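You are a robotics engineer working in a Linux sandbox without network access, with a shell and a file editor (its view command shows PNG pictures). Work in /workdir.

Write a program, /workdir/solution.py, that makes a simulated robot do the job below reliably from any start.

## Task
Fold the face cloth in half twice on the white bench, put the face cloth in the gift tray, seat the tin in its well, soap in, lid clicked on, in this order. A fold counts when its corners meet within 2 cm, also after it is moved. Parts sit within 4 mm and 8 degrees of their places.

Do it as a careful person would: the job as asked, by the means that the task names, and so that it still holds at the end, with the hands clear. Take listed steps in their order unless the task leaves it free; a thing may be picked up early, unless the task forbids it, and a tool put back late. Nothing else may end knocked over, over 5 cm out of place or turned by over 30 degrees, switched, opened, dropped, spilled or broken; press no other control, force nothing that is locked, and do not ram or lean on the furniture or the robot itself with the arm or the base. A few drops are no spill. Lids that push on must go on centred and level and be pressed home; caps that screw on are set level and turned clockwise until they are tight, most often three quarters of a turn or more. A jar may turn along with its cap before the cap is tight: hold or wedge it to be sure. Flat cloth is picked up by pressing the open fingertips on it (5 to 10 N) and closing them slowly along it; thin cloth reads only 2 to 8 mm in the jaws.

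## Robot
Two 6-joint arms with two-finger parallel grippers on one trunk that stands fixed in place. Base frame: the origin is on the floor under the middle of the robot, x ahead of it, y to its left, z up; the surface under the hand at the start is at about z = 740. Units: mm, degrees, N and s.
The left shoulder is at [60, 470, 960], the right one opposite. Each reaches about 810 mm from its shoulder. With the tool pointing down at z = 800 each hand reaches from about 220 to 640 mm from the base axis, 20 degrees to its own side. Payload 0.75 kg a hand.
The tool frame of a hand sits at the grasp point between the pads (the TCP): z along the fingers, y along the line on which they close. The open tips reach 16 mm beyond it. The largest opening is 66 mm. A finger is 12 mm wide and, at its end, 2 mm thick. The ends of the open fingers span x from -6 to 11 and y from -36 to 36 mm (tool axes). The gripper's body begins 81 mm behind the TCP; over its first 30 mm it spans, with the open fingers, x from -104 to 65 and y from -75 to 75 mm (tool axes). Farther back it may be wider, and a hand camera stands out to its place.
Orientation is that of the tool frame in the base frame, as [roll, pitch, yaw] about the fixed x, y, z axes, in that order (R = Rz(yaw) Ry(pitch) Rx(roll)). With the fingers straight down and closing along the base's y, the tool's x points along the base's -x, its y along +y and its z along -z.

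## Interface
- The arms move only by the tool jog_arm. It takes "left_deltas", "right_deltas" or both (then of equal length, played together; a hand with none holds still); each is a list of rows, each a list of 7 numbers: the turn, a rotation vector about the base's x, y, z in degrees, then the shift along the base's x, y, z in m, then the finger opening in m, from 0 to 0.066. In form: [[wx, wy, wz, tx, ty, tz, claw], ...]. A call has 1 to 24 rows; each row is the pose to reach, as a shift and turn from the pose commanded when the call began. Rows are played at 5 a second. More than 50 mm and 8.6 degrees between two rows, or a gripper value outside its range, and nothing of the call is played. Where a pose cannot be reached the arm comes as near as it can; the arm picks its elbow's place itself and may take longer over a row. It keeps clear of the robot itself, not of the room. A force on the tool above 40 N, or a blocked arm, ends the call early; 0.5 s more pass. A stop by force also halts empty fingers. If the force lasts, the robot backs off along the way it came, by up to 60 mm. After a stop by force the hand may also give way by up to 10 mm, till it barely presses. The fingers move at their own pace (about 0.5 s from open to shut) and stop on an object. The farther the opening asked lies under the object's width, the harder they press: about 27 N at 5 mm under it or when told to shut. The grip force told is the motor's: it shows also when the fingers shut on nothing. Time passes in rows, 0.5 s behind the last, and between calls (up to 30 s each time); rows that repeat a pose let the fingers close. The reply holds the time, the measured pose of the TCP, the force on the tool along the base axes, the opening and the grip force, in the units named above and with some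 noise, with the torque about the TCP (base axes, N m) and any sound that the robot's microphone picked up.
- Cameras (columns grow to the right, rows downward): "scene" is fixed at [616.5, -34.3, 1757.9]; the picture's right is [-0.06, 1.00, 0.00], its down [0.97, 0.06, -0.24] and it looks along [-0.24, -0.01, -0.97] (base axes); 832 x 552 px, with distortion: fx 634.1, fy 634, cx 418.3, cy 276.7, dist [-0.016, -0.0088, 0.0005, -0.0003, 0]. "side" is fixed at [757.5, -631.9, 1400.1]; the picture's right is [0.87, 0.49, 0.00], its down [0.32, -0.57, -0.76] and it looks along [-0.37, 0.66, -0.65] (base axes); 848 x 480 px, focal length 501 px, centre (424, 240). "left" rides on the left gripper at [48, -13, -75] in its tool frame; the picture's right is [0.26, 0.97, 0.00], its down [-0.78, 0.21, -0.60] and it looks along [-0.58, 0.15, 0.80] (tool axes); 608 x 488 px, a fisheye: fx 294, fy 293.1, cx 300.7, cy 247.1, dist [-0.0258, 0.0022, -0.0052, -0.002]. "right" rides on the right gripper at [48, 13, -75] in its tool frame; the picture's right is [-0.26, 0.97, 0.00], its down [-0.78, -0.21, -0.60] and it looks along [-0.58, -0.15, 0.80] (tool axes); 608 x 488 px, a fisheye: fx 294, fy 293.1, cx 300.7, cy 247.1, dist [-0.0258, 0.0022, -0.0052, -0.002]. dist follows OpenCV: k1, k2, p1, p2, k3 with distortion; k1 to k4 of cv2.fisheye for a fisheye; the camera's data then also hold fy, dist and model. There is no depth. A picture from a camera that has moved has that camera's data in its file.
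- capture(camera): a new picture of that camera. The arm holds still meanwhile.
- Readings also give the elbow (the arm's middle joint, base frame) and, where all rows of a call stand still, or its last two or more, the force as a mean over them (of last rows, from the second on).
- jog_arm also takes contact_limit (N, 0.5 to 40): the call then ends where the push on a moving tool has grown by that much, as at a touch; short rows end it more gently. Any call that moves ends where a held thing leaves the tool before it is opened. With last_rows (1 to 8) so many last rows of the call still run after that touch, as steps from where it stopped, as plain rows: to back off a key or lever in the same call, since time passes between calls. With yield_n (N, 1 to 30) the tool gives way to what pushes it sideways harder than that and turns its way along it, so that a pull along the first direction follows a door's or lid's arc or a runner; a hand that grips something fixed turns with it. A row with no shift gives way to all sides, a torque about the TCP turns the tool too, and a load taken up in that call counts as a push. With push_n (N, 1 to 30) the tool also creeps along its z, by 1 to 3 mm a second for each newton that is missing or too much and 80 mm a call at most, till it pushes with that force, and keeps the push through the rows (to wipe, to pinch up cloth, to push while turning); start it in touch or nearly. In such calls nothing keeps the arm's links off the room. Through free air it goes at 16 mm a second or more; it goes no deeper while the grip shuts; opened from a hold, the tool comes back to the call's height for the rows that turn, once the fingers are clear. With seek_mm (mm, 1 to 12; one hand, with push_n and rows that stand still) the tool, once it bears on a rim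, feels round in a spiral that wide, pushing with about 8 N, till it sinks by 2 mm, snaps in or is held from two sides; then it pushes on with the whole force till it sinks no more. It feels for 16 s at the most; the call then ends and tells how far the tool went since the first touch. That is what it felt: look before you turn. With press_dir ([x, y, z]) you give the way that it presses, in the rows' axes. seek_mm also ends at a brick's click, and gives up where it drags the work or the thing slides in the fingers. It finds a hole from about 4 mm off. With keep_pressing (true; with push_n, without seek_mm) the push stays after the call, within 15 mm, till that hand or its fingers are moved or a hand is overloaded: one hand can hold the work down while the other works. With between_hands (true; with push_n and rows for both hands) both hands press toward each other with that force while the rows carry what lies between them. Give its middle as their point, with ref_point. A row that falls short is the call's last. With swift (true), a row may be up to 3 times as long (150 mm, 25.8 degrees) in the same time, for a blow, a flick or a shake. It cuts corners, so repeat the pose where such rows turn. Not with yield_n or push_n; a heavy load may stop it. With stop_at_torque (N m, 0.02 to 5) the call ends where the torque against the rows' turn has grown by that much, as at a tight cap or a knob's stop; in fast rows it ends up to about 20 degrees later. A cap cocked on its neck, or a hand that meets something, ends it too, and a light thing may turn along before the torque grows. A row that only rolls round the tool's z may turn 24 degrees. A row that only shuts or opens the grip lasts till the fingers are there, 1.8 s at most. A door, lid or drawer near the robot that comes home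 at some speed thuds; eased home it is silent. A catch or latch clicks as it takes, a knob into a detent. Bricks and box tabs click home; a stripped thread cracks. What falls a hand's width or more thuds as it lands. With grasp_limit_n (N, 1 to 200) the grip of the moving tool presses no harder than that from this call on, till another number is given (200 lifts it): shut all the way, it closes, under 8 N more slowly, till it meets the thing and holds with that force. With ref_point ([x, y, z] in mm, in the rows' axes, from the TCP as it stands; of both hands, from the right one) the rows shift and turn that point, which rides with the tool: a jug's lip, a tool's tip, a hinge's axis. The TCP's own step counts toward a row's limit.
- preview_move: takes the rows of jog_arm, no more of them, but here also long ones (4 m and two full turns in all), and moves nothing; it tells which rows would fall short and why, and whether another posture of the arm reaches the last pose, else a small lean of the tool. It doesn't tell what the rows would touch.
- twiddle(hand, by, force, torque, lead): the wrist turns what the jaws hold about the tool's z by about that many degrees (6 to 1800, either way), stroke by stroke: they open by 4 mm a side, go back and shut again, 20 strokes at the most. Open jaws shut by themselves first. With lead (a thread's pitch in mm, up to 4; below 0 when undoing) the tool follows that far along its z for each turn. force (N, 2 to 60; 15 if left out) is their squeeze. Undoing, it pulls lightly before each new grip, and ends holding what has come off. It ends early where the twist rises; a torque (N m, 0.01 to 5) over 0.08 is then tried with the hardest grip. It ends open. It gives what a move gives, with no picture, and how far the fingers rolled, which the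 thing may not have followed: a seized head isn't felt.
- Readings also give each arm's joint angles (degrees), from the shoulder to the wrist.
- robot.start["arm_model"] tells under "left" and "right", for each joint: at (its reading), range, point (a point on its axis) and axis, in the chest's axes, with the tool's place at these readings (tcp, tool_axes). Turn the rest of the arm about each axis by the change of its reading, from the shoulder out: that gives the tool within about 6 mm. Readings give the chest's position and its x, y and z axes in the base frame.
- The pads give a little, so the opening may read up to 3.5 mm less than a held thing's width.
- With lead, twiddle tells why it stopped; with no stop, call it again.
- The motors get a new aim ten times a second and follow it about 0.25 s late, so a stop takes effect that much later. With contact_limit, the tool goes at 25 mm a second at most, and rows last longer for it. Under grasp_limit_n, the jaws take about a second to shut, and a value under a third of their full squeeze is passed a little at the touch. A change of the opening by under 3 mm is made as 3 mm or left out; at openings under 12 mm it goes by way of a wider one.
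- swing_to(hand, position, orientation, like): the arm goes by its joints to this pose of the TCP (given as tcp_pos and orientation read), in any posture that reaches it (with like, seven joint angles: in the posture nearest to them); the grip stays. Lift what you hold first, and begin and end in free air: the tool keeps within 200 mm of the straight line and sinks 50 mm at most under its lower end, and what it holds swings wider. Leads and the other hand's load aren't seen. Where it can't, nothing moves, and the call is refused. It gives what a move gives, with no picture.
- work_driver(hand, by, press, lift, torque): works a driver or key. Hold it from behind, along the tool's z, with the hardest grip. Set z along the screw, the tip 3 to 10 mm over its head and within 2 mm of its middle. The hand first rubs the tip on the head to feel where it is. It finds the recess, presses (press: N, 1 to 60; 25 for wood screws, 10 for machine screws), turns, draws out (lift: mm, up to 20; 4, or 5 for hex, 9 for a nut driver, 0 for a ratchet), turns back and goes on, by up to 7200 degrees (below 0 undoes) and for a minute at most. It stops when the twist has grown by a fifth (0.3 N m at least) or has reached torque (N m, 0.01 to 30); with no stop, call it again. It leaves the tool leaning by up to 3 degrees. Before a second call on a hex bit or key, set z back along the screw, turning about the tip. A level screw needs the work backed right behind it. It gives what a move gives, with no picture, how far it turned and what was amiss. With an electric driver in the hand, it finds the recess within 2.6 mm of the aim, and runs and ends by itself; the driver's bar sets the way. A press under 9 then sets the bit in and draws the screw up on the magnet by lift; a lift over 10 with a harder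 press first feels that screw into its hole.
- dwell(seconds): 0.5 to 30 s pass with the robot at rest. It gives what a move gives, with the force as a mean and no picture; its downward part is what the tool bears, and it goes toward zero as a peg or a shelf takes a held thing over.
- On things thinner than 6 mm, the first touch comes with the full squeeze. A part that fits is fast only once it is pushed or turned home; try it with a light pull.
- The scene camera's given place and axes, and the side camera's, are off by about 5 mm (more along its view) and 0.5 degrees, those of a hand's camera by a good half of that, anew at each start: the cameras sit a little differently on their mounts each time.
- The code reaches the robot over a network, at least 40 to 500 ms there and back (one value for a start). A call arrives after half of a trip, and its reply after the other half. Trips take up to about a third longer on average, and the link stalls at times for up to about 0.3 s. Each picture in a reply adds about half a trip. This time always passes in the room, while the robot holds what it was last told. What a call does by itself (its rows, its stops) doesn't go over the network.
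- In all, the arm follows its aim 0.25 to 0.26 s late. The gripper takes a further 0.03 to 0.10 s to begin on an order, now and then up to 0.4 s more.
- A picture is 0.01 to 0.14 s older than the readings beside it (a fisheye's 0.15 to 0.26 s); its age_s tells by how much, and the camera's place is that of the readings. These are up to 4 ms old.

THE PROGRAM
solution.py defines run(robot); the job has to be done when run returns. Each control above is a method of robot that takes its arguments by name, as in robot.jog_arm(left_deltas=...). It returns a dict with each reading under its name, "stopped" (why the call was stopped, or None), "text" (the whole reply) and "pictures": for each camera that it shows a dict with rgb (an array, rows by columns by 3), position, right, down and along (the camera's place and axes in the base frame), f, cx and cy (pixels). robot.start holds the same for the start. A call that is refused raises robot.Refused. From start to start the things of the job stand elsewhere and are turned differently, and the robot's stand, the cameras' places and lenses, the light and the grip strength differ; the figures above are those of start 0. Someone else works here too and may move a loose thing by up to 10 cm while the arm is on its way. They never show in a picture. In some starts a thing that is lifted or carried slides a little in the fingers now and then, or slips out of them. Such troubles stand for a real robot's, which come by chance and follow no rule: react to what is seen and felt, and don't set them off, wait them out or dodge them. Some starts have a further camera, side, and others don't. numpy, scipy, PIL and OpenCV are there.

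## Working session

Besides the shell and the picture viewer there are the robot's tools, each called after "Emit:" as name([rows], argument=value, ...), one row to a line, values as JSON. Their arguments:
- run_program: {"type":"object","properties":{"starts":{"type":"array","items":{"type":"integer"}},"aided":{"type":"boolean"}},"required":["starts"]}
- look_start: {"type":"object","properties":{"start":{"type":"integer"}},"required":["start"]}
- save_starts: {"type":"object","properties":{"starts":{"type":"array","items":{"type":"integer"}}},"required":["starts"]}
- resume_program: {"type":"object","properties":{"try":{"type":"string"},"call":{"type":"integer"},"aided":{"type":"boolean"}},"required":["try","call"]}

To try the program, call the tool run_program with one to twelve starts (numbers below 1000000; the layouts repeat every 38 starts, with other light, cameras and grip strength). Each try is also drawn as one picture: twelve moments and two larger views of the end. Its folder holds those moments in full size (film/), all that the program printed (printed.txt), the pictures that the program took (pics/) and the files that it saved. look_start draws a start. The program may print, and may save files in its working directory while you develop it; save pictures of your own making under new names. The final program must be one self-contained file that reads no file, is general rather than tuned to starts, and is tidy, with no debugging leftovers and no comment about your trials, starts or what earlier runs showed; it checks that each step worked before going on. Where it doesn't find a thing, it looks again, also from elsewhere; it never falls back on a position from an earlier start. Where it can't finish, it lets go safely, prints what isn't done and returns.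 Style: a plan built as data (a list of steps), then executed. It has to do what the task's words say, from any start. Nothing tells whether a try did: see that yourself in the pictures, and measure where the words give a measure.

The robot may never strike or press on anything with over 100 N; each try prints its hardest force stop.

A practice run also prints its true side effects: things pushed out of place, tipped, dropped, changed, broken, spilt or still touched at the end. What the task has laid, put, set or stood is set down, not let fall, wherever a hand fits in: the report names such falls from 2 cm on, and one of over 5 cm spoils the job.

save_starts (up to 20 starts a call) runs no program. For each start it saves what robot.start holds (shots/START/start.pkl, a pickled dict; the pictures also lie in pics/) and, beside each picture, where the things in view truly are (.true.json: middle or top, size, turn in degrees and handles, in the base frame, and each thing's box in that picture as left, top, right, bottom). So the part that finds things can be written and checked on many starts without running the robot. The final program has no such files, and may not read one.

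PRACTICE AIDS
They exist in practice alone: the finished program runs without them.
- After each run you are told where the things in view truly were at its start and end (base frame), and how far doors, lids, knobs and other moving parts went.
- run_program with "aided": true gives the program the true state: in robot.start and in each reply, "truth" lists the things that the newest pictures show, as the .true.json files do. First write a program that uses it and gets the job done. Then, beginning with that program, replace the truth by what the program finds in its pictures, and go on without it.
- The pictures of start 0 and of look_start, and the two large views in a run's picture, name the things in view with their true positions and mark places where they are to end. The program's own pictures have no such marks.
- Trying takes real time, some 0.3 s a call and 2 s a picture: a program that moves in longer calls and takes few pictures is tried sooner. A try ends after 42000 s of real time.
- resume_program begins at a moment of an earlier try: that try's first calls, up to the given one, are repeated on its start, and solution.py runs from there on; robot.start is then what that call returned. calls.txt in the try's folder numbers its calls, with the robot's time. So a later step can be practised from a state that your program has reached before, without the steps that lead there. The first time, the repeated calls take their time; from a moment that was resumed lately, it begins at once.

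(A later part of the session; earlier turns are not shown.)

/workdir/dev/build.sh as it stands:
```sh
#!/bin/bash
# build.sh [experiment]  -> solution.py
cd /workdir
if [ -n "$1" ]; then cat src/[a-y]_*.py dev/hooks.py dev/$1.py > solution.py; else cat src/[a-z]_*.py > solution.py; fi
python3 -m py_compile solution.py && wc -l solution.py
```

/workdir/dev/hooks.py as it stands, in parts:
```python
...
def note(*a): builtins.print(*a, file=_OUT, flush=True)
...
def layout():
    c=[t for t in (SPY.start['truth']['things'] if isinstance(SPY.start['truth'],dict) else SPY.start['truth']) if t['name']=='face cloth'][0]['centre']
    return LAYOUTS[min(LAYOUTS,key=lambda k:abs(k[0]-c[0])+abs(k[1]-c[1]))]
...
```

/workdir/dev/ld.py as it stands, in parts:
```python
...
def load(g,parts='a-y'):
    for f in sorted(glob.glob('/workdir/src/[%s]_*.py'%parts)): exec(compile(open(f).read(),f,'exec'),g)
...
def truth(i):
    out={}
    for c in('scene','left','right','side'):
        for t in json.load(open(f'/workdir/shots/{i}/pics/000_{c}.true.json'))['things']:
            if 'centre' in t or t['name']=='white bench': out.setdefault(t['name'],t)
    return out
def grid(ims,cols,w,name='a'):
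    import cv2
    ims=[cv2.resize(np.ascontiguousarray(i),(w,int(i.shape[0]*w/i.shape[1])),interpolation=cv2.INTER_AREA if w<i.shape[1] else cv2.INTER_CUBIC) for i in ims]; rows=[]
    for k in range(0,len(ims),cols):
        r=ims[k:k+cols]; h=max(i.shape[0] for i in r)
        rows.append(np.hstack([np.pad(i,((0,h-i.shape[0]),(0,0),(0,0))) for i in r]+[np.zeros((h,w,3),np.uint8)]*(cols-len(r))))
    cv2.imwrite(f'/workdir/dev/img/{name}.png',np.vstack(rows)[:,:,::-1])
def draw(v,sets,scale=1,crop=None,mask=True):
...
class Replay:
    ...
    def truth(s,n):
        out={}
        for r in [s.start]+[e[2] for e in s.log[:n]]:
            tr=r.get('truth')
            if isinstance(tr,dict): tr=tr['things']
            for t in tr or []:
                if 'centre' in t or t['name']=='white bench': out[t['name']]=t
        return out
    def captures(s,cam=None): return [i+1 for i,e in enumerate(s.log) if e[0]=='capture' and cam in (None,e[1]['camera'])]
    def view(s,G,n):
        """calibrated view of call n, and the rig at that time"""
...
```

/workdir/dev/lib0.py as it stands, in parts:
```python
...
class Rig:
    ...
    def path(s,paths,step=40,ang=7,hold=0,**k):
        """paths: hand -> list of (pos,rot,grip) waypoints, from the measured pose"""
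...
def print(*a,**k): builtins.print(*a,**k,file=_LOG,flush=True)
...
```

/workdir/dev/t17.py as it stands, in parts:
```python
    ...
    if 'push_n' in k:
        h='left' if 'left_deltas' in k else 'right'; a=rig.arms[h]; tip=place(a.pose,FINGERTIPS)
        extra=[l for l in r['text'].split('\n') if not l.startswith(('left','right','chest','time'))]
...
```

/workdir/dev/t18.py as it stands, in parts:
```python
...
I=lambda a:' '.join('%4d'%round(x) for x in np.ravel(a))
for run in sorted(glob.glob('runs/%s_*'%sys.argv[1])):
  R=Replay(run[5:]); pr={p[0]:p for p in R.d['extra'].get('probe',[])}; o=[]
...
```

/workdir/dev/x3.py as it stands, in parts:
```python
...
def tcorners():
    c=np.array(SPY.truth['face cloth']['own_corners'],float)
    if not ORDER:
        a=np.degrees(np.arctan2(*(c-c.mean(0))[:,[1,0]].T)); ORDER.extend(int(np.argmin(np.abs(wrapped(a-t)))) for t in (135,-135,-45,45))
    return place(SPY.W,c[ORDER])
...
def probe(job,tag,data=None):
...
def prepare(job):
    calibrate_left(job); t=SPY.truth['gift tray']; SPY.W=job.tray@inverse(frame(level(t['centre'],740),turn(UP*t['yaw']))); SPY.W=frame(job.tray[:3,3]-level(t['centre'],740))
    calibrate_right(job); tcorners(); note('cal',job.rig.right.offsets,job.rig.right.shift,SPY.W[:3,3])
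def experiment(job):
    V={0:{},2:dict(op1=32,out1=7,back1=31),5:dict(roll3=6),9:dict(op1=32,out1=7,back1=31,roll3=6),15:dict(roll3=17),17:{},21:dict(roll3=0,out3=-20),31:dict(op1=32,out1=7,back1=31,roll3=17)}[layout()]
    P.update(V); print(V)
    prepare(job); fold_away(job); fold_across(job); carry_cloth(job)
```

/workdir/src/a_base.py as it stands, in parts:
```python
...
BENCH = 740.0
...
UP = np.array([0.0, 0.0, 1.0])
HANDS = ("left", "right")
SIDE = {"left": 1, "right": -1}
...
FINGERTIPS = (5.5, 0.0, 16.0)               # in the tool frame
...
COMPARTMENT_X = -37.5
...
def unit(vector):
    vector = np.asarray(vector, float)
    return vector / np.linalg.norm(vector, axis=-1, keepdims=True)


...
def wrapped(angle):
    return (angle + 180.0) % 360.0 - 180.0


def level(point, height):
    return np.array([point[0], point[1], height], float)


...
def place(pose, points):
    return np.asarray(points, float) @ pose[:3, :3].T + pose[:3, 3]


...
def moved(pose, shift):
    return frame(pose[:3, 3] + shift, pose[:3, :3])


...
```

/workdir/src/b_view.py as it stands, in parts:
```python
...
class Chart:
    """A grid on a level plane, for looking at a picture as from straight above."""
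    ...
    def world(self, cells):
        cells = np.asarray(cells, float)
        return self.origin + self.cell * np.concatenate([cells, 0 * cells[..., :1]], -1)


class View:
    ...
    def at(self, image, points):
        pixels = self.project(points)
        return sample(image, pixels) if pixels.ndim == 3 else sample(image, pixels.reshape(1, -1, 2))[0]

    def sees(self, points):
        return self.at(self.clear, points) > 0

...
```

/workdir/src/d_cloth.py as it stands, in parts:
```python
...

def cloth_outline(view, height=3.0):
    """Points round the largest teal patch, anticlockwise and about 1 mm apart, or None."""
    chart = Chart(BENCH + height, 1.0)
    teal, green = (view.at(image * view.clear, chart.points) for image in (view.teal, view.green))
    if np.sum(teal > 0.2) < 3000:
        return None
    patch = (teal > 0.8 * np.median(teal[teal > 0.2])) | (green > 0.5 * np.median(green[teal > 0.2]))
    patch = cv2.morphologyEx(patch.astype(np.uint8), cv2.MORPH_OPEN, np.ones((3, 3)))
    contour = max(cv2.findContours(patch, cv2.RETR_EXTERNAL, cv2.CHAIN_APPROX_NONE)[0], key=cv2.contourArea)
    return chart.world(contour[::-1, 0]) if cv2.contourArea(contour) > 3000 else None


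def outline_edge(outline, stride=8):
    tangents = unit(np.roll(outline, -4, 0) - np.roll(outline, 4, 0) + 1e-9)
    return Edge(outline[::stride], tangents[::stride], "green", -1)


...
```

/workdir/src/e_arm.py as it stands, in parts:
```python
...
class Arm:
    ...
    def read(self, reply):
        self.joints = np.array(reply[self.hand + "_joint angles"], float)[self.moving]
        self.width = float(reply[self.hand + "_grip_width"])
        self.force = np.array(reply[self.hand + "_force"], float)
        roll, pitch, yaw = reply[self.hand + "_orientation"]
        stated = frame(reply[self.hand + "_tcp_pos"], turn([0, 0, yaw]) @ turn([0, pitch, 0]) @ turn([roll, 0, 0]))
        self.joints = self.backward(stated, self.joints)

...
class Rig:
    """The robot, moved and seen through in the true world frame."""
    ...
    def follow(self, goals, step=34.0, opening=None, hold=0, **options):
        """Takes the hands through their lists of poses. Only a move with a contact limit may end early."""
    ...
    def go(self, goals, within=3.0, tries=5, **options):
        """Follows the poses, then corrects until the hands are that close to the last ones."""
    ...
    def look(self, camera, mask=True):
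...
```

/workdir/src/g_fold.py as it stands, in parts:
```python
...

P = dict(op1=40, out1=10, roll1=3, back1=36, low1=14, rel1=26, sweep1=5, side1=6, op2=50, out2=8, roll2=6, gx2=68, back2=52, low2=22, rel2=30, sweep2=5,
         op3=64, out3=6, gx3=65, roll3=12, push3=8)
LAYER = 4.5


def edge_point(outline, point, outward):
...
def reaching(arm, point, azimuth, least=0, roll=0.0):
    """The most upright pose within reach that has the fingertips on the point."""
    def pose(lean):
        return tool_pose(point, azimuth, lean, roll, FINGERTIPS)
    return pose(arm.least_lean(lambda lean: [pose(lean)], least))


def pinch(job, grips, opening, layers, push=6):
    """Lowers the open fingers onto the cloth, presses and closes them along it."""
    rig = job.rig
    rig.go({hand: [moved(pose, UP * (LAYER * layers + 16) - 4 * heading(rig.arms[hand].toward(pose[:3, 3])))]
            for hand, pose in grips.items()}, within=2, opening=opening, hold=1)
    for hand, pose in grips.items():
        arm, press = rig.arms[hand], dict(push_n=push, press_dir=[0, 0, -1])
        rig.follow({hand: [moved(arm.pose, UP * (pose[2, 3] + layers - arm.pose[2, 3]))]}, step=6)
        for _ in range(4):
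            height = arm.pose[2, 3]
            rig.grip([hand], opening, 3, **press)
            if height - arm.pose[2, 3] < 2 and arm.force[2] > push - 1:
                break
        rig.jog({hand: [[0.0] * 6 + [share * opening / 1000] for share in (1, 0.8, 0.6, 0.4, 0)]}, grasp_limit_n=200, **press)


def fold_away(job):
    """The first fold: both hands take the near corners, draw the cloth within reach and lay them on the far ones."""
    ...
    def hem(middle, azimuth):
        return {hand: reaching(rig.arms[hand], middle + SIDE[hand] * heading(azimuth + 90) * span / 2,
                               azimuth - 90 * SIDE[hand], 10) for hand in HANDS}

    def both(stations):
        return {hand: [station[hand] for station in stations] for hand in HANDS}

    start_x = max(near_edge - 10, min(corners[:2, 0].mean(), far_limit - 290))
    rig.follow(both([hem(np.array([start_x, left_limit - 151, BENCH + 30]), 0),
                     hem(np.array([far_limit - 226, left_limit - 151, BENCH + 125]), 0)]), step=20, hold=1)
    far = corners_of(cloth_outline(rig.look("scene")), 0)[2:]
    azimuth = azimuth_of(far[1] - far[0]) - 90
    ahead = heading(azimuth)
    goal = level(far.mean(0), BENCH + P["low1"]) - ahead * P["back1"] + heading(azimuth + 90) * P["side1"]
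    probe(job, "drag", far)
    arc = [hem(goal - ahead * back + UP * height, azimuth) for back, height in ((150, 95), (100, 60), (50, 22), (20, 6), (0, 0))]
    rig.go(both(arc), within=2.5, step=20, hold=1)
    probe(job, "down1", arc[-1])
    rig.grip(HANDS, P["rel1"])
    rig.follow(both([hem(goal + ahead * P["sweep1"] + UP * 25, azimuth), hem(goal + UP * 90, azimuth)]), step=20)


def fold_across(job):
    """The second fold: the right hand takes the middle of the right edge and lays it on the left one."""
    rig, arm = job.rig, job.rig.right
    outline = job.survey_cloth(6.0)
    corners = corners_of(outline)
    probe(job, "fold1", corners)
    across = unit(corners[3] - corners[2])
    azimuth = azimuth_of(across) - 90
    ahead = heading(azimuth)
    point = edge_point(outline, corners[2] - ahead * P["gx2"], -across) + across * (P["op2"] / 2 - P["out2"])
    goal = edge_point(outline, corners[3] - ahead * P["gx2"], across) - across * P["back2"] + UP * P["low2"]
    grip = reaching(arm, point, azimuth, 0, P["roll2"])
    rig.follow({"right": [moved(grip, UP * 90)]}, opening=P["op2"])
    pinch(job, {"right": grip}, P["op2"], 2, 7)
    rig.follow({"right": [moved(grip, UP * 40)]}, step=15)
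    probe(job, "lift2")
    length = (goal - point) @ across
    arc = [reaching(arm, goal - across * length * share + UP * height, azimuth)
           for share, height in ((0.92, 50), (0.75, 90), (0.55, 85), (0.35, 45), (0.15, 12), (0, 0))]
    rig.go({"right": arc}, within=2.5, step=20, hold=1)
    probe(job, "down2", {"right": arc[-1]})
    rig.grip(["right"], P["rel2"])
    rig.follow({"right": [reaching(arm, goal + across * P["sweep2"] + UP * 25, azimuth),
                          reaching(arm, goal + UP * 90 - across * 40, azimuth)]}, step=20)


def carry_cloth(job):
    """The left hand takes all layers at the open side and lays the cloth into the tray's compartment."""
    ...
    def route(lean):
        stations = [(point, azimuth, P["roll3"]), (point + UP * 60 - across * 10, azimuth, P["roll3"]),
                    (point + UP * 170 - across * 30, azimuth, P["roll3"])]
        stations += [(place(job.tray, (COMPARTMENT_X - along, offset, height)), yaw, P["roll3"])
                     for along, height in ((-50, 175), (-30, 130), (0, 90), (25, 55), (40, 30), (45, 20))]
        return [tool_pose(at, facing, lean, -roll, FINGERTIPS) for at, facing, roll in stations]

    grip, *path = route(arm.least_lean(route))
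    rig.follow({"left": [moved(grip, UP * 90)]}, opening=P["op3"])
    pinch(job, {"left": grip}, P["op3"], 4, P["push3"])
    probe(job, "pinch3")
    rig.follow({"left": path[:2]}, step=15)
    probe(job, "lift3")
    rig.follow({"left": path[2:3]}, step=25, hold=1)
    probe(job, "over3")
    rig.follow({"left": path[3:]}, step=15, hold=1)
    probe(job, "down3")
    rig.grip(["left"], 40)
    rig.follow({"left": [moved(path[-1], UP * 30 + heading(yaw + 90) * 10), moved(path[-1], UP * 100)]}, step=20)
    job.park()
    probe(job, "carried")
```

View /workdir/dev/img/a.png

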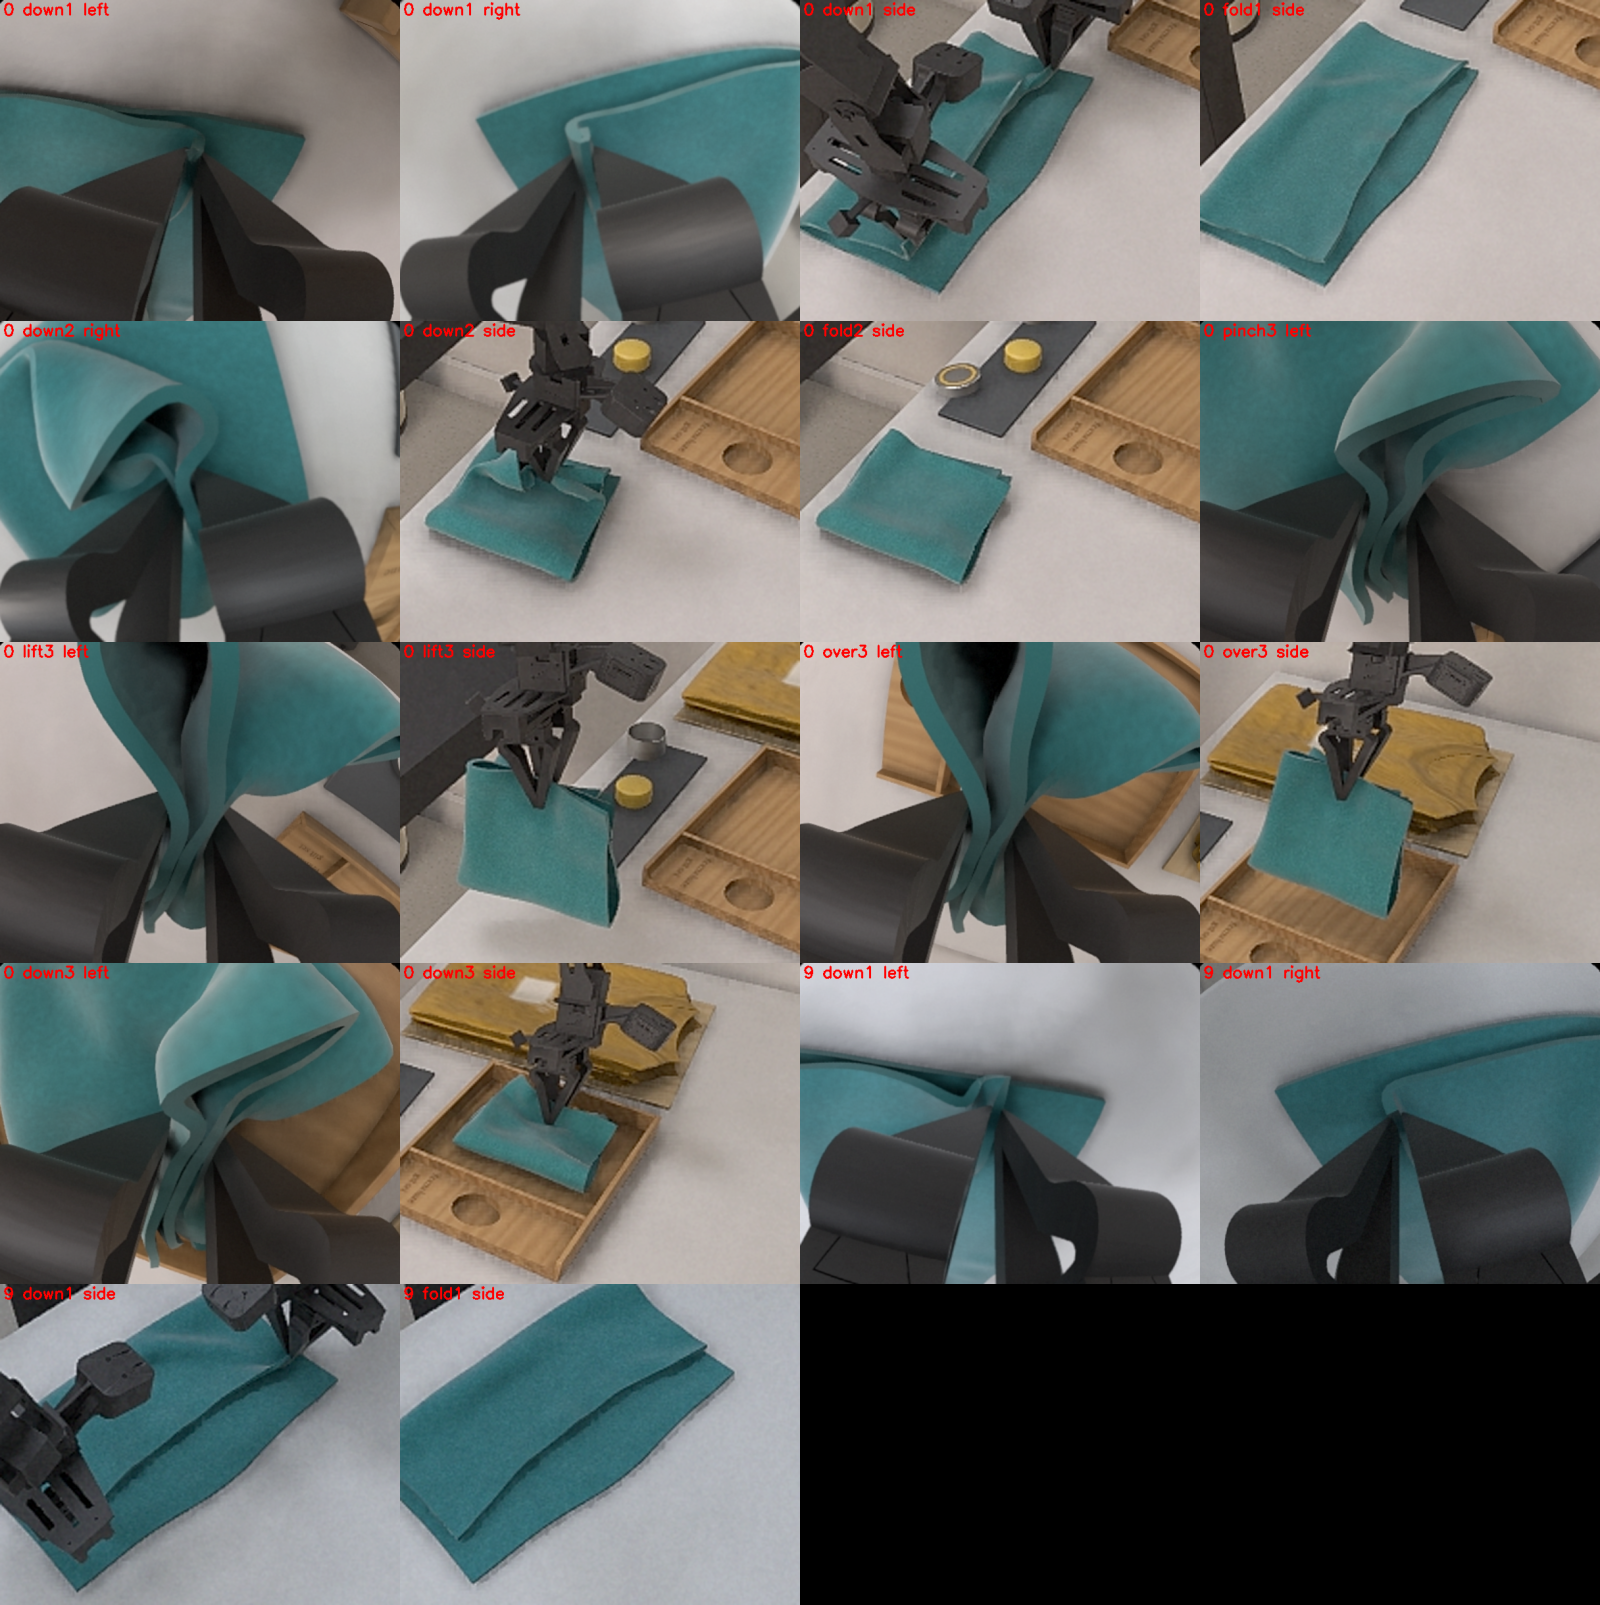

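```bash
cd /workdir; cat > dev/t19.py <<'EOF'
from ld import *
load(globals()); ims=[]
for run in sorted(glob.glob('runs/009_*')+glob.glob('runs/010_*')):
  R=Replay(run[5:]); pr={p[0]:p for p in R.d['extra'].get('probe',[])}
  if 'fold1' not in pr: continue
  n=pr['down1'][1]; c=pr['fold1'][2]; c0=pr['down1'][2]; ahead=np.cross(unit(c0[3]-c0[2]),UP); out=[]
  ns=[k for k in R.captures('scene') if k>n][0]; vs,_=R.view(globals(),ns); os_=cloth_outline(vs,8)
  for j,h in enumerate(HANDS):
    k=[k for k in R.captures(h) if k<=n][-1]; v,rig=R.view(globals(),k); inward=-SIDE[h]*np.cross(UP,ahead); corner=c0[3-j]
    o3,o8=cloth_outline(v,2.5),cloth_outline(v,9)
    band=lambda o,p:o[np.abs((o-p)@inward-18)<10]
    far=((band(o3,corner)-corner)@ahead).max(); cr=((band(o8,corner)-corner)@ahead).min()
    out.append('%s far %4.1f W %5.1f Wafter %5.1f err %4d'%(h[0],far,far-cr,-((band(os_,c[3-j])-c[3-j])@ahead).min(),(c[j]-c[3-j])@ahead))
    if run[-2:] in('t0','17'): ims.append(draw(v,[(o8,(255,0,0))]))
  print(run[5:],*out,sep=' | ')
grid(ims,3,520)
EOF
python3 dev/t19.py
```

```text
009_start17 | l far  0.1 W 146.1 Wafter 141.9 err  -62 | r far -1.2 W 136.0 Wafter 141.1 err  -60
009_start21 | l far -57.0 W  93.2 Wafter 147.2 err    5 | r far -4.9 W 141.8 Wafter 141.6 err   15
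009_start31 | l far -53.4 W  96.9 Wafter 142.1 err    7 | r far -1.0 W 146.3 Wafter 138.0 err   11Traceback (most recent call last):
  File "/workdir/dev/t19.py", line 12, in <module>
    far=((band(o3,corner)-corner)@ahead).max(); cr=((band(o8,corner)-corner)@ahead).min()
                                                     ~~~~^^^^^^^^^^^
  File "/workdir/dev/t19.py", line 11, in <lambda>
    band=lambda o,p:o[np.abs((o-p)@inward-18)<10]
                              ~^~
TypeError: unsupported operand type(s) for -: 'NoneType' and 'float'
```

View /workdir/dev/img/a.png

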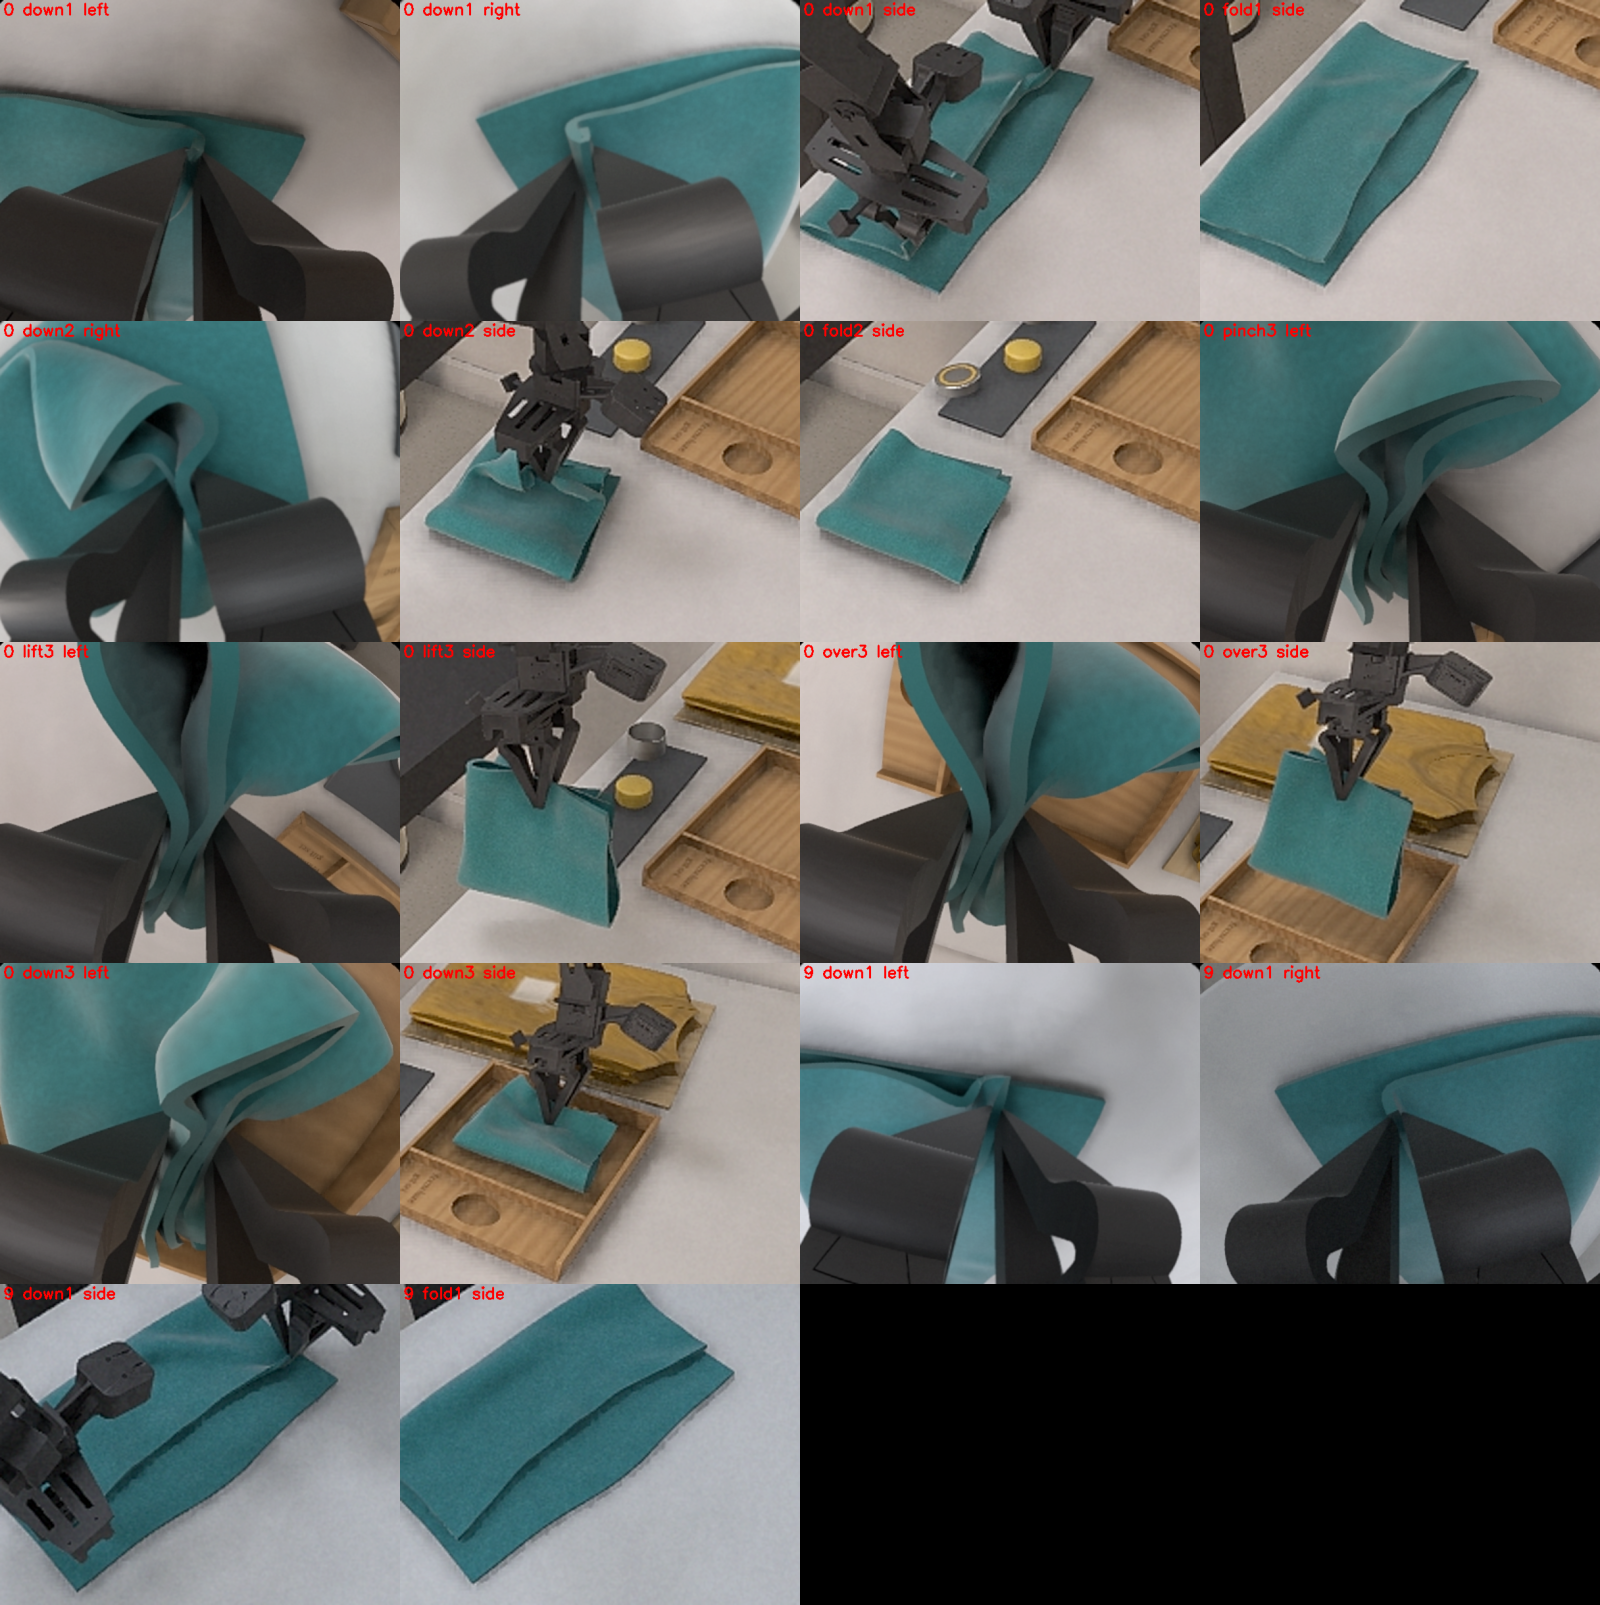

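```bash
cd /workdir; python3 - <<'EOF'
s=open('src/d_cloth.py').read()
a=s.index('def cloth_outline'); b=s.index('def outline_edge')
s=s[:a]+'''def cloth_mask(view, points):
    """Which of the points the cloth covers in the view."""
    teal, green = (view.at(image, points) for image in (view.teal, view.green))
    sure = (teal > 0.2) & view.sees(points)
    if sure.sum() < 50:
        return np.zeros_like(sure)
    return ((teal > 0.8 * np.median(teal[sure])) | (green > 0.5 * np.median(green[sure]))) & view.sees(points)


def cloth_outline(view, height=3.0):
    """Points round the largest teal patch, anticlockwise and about 1 mm apart, or None."""
    chart = Chart(BENCH + height, 1.0)
    patch = cv2.morphologyEx(cloth_mask(view, chart.points).astype(np.uint8), cv2.MORPH_OPEN, np.ones((3, 3)))
    contour = max(cv2.findContours(patch, cv2.RETR_EXTERNAL, cv2.CHAIN_APPROX_NONE)[0], key=cv2.contourArea, default=None)
    return chart.world(contour[::-1, 0]) if contour is not None and cv2.contourArea(contour) > 3000 else None


def cloth_end(view, point, outward, lanes):
    """How far beyond the point the cloth ends, on lines that lie these distances to its left. None where that is hidden."""
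    along = np.arange(-50.0, 60.0, 0.5)
    points = point + np.cross(UP, outward) * np.asarray(lanes, float)[:, None, None] + outward * along[:, None]
    cloth, bare = cloth_mask(view, points), view.sees(points) & (view.at(view.light, points) > 0.45)
    last = len(along) - 1 - np.argmax(cloth[:, ::-1], 1)
    ends = [along[k] for lane, k in enumerate(last) if 4 < k < len(along) - 12 and cloth[lane, k - 4] and bare[lane, k + 10]]
    return float(np.median(ends)) if len(ends) >= 3 else None


'''+s[b:]
open('src/d_cloth.py','w').write(s)
EOF
cat > dev/t19.py <<'EOF'
from ld import *
load(globals()); ims=[]
for run in sorted(glob.glob('runs/009_*')+glob.glob('runs/010_*')):
  R=Replay(run[5:]); pr={p[0]:p for p in R.d['extra'].get('probe',[])}
  if 'fold1' not in pr: continue
  n=pr['down1'][1]; c=pr['fold1'][2]; c0=pr['down1'][2]; ahead=np.cross(unit(c0[3]-c0[2]),UP); out=[]
  ns=[k for k in R.captures('scene') if k>n][0]; vs,_=R.view(globals(),ns)
  for j,h in enumerate(HANDS):
    k=[k for k in R.captures(h) if k<=n][-1]; v,rig=R.view(globals(),k); corner=c0[3-j]; L=-SIDE[h]*np.arange(4,30,2.)
    N=lambda x:np.nan if x is None else x
    far=N(cloth_end(v,corner,ahead,L)); cr=N(cloth_end(v,level(corner-ahead*150,748),-ahead,-L))+150
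    wa=N(cloth_end(vs,level(c[3-j]-ahead*150,748),-ahead,-L))+150
    out.append('%s far %4.1f W %5.1f Wafter %5.1f err %4d  sum %.0f %.0f'%(h[0],far,far+cr,wa,(c[j]-c[3-j])@ahead,(c[j]-c[3-j])@ahead+2*(far+cr),(c[j]-c[3-j])@ahead+2*wa))
  print(run[5:],*out,sep=' | ')
EOF
python3 dev/t19.py
```

```text
009_start17 | l far -0.5 W 146.5 Wafter 141.0 err  -62  sum 231 220 | r far -2.5 W 136.0 Wafter 141.0 err  -60  sum 212 222
009_start21 | l far  2.0 W 151.0 Wafter 147.0 err    5  sum 308 300 | r far -5.0 W 142.5 Wafter 141.5 err   15  sum 301 299
009_start31 | l far  3.0 W 153.5 Wafter 140.5 err    7  sum 315 289 | r far -1.0 W 147.5 Wafter 138.0 err   11  sum 307 288
009_start9 | l far  3.5 W 147.8 Wafter 140.5 err    8  sum 304 290 | r far -0.5 W 135.5 Wafter 140.5 err   18  sum 289 299
010_start0 | l far  3.0 W 156.0 Wafter 151.5 err  -12  sum 300 291 | r far -0.5 W 149.5 Wafter 152.5 err   -8  sum 290 296
010_start15 | l far  1.0 W 172.0 Wafter 165.5 err  -27  sum 317 304 | r far -6.5 W 178.0 Wafter 172.0 err  -35  sum 320 308
010_start17 | l far -2.5 W 148.5 Wafter 151.0 err   -5  sum 292 297 | r far -3.0 W 165.2 Wafter 156.0 err  -24  sum 306 287
010_start2 | l far  0.5 W 151.0 Wafter 152.0 err  -19  sum 283 285 | r far -5.0 W 146.0 Wafter 162.0 err  -24  sum 268 300
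010_start21 | l far  1.5 W 152.0 Wafter 152.5 err  -21  sum 282 283 | r far -4.5 W 146.0 Wafter 152.0 err   -5  sum 287 299
010_start31 | l far  2.5 W 168.0 Wafter 153.0 err  -21  sum 315 285 | r far -1.5 W 147.5 Wafter 151.5 err  -19  sum 276 284
010_start5 | l far  1.0 W 157.5 Wafter 155.0 err  -22  sum 293 288 | r far -4.0 W 150.0 Wafter 156.0 err   -5  sum 295 307
010_start9 | l far  2.0 W 173.5 Wafter 166.5 err  -36  sum 311 297 | r far -1.0 W 169.5 Wafter 171.0 err  -34  sum 304 307
```

```bash
cd /workdir; cat > dev/t20.py <<'EOF'
from ld import *
load(globals())
I=lambda a:' '.join('%5.1f'%x for x in np.ravel(a))
for run in sorted(glob.glob('runs/%s_*'%sys.argv[1])):
  R=Replay(run[5:]); pr={p[0]:p for p in R.d['extra'].get('probe',[])}; rig=Rig(R)
  for h,a in rig.arms.items(): a.offsets,a.shift,a.mount=R.d['cal'][h]
  T=R.truth(3); W=R.d['tray'][:3,3]-level(T['gift tray']['centre'],740); c=np.array(T['face cloth']['own_corners'])+W
  an=np.degrees(np.arctan2(*(c-c.mean(0))[:,[1,0]].T)); c=c[[int(np.argmin(np.abs(wrapped(an-t)))) for t in (135,-135,-45,45)]]
  e=unit(c[0]-c[1]); d=np.cross(e,UP); out={'left':[],'right':[]}
  for i,(name,k,r) in enumerate(R.log[:pr['lift1'][1]]):
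    if 'time' not in r: continue
    before={h:place(a.pose,FINGERTIPS) for h,a in rig.arms.items()}
    for a in rig.arms.values(): a.read(r)
    if 'push_n' in k:
        h='left' if 'left_deltas' in k else 'right'; j=HANDS.index(h); f=lambda p:I([(p-c[j])@d,-(p-c[j])@e*SIDE[h],p[2]-740])
        if not out[h]: out[h].append(f(before[h]))
        if 'grasp_limit_n' in k: out[h].append(f(place(rig.arms[h].pose,FINGERTIPS)))
  p=pr['lift1']; e2=unit(p[2][0]-p[2][1])
  print('%2s'%run.split('start')[1],*out['left'],'|',*out['right'],'| lift: corner span %.0f tips %.0f'%(np.linalg.norm(p[2][0]-p[2][1]),np.linalg.norm(p[3]['left']-p[3]['right'])),'down %.0f %.0f'%(np.linalg.norm(pr['down1'][2][0]-pr['down1'][2][1]),np.linalg.norm(pr['down1'][3]['left']-pr['down1'][3]['right'])),sep=' ;')
EOF
python3 dev/t20.py 010
```

```text
 0 ;  9.1  15.9   4.1 ; 15.3  19.7   5.6 ;| ;  6.1  18.8   3.2 ;  9.8  19.0   2.1 ;| lift: corner span 286 tips 266 ;down 281 259
15 ;  3.6  14.4   4.7 ; 10.4  18.2   4.9 ;| ; -1.3  18.9   5.6 ;  2.3  18.0   7.0 ;| lift: corner span 292 tips 275 ;down 282 265
17 ;  6.9  17.7   7.2 ;  9.9  21.5   2.7 ;| ;  0.4  20.2   4.1 ;  4.7  19.4   5.2 ;| lift: corner span 292 tips 267 ;down 287 263
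 2 ;  7.6  14.4   5.8 ; 12.7  19.7   5.0 ;| ;  2.3  19.1   1.5 ;  5.5  19.6   2.2 ;| lift: corner span 289 tips 266 ;down 280 258
21 ;  8.1  16.9   4.0 ; 12.3  18.1   4.8 ;| ;  4.9  16.4   1.8 ;  8.3  18.9   0.3 ;| lift: corner span 287 tips 263 ;down 279 257
31 ;  9.0  17.5   4.2 ; 12.8  24.3   7.9 ;| ;  6.2  17.7   0.4 ;  8.2  19.1   0.8 ;| lift: corner span 289 tips 263 ;down 282 259
 5 ;  5.9  15.3   6.0 ; 10.5  18.6   4.6 ;| ; -0.6  20.9   3.6 ;  2.9  22.1   3.1 ;| lift: corner span 287 tips 266 ;down 285 263
 9 ;  7.2  15.8   4.5 ;  9.3  18.6   5.5 ;| ; -0.7  14.6   1.3 ;  1.1  16.5   1.2 ;| lift: corner span 298 tips 268 ;down 288 260
```

```bash
cd /workdir
python3 - <<'EOF'
s=open('src/g_fold.py').read()
s=s.replace("back1=36","back1=30").replace("back2=52","back2=31").replace("side1=6","side1=7").replace("op3=64, out3=6, gx3=65, roll3=12","op3=66, out3=5, gx3=38, roll3=14, end3=28, high=1.0")
s=s.replace("LAYER = 4.5\n","LAYER = 4.5\nARC = ((136, 94), (96, 87), (60, 68), (32, 41), (12, 16), (0, 0))   # how far short of its goal and above it a hem travels\n")
s=s.replace('''    arc = [hem(goal - ahead * back + UP * height, azimuth) for back, height in ((150, 95), (100, 60), (50, 22), (20, 6), (0, 0))]
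    rig.go(both(arc), within=2.5, step=20, hold=1)
    probe(job, "down1", arc[-1])
''','''    arc = [hem(goal - ahead * back + UP * height * P["high"], azimuth) for back, height in ARC]
    rig.go(both(arc), within=3, step=20, hold=1)
    slid = dict.fromkeys(HANDS, 0.0)
    for _ in range(4):
        ends = {hand: cloth_end(rig.look(hand), corner, ahead, -SIDE[hand] * np.arange(4, 30, 2)) or 0.0
                for hand, corner in zip(HANDS, far[::-1])}
        note("ends", ends)
        if max(ends[hand] - slid[hand] for hand in HANDS) < 4:
            break
        slid = {hand: max(ends[hand], slid[hand]) for hand in HANDS}
        rig.go({hand: [moved(station[hand], ahead * slid[hand]) for station in arc[-2:]] for hand in HANDS}, within=3, step=15, hold=1)
    probe(job, "down1", slid)
''')
s=s.replace('''    rig.follow(both([hem(goal + ahead * P["sweep1"] + UP * 25, azimuth), hem(goal + UP * 90, azimuth)]), step=20)''','''    rig.follow({hand: [moved(arc[-1][hand], ahead * (slid[hand] + P["sweep1"]) + UP * 25), arc[-4][hand]] for hand in HANDS}, step=20)''')
s=s.replace('''    length = (goal - point) @ across
    arc = [reaching(arm, goal - across * length * share + UP * height, azimuth)
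           for share, height in ((0.92, 50), (0.75, 90), (0.55, 85), (0.35, 45), (0.15, 12), (0, 0))]
''','''    arc = [reaching(arm, goal - across * back + UP * height * P["high"], azimuth) for back, height in ((225, 40), (185, 75)) + ARC]
''')
s=s.replace('''        stations += [(place(job.tray, (COMPARTMENT_X - along, offset, height)), yaw, P["roll3"])
                     for along, height in ((-50, 175), (-30, 130), (0, 90), (25, 55), (40, 30), (45, 20))]''','''        stations += [(place(job.tray, (COMPARTMENT_X - P["end3"] + back, offset, height)), yaw, P["roll3"])
                     for back, height in ((85, 185), (70, 130), (45, 90), (20, 55), (5, 30), (0, 20))]''')
s=s.replace("(point + UP * 170 - across * 30","(point + UP * 180 - across * 30")
s=s.replace('''    rig.follow({"left": path[2:3]}, step=25, hold=1)''','''    rig.follow({"left": path[2:3]}, step=22, hold=1)''')
open('src/g_fold.py','w').write(s)
s=open('/workdir/dev/x3.py').read()
s=s[:s.index('def experiment')]+'''def experiment(job):
    V={0:{},2:dict(gx3=28),5:dict(gx3=50),9:dict(high=.88),15:dict(high=.88,gx3=28),17:dict(gx3=50),21:dict(roll3=19),31:dict(high=.88,roll3=19)}.get(layout(),{})
    P.update(V); print(V)
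    prepare(job); fold_away(job); fold_across(job); carry_cloth(job)
'''
open('/workdir/dev/x3.py','w').write(s)
EOF
dev/build.sh x3; grep -n "out of the" -B12 runs/010_start21/out.txt | grep -E "line|##" | cut -c1-200
```

```text
1069 solution.py
74-## fold2 [[446.0, 23.0, 749.0], [459.0, -3.0, 756.0], [468.0, -2.0, 768.0], [462.0, 27.0, 743.0]] {'left': array([333.2, 473.6, 974.1]), 'right': array([ 336. , -476.2,  966.9])}
76-  File "solution.py", line 1016, in run
79-  File "solution.py", line 1046, in experiment
82-  File "solution.py", line 967, in carry_cloth
85-  File "solution.py", line 632, in least_lean
```

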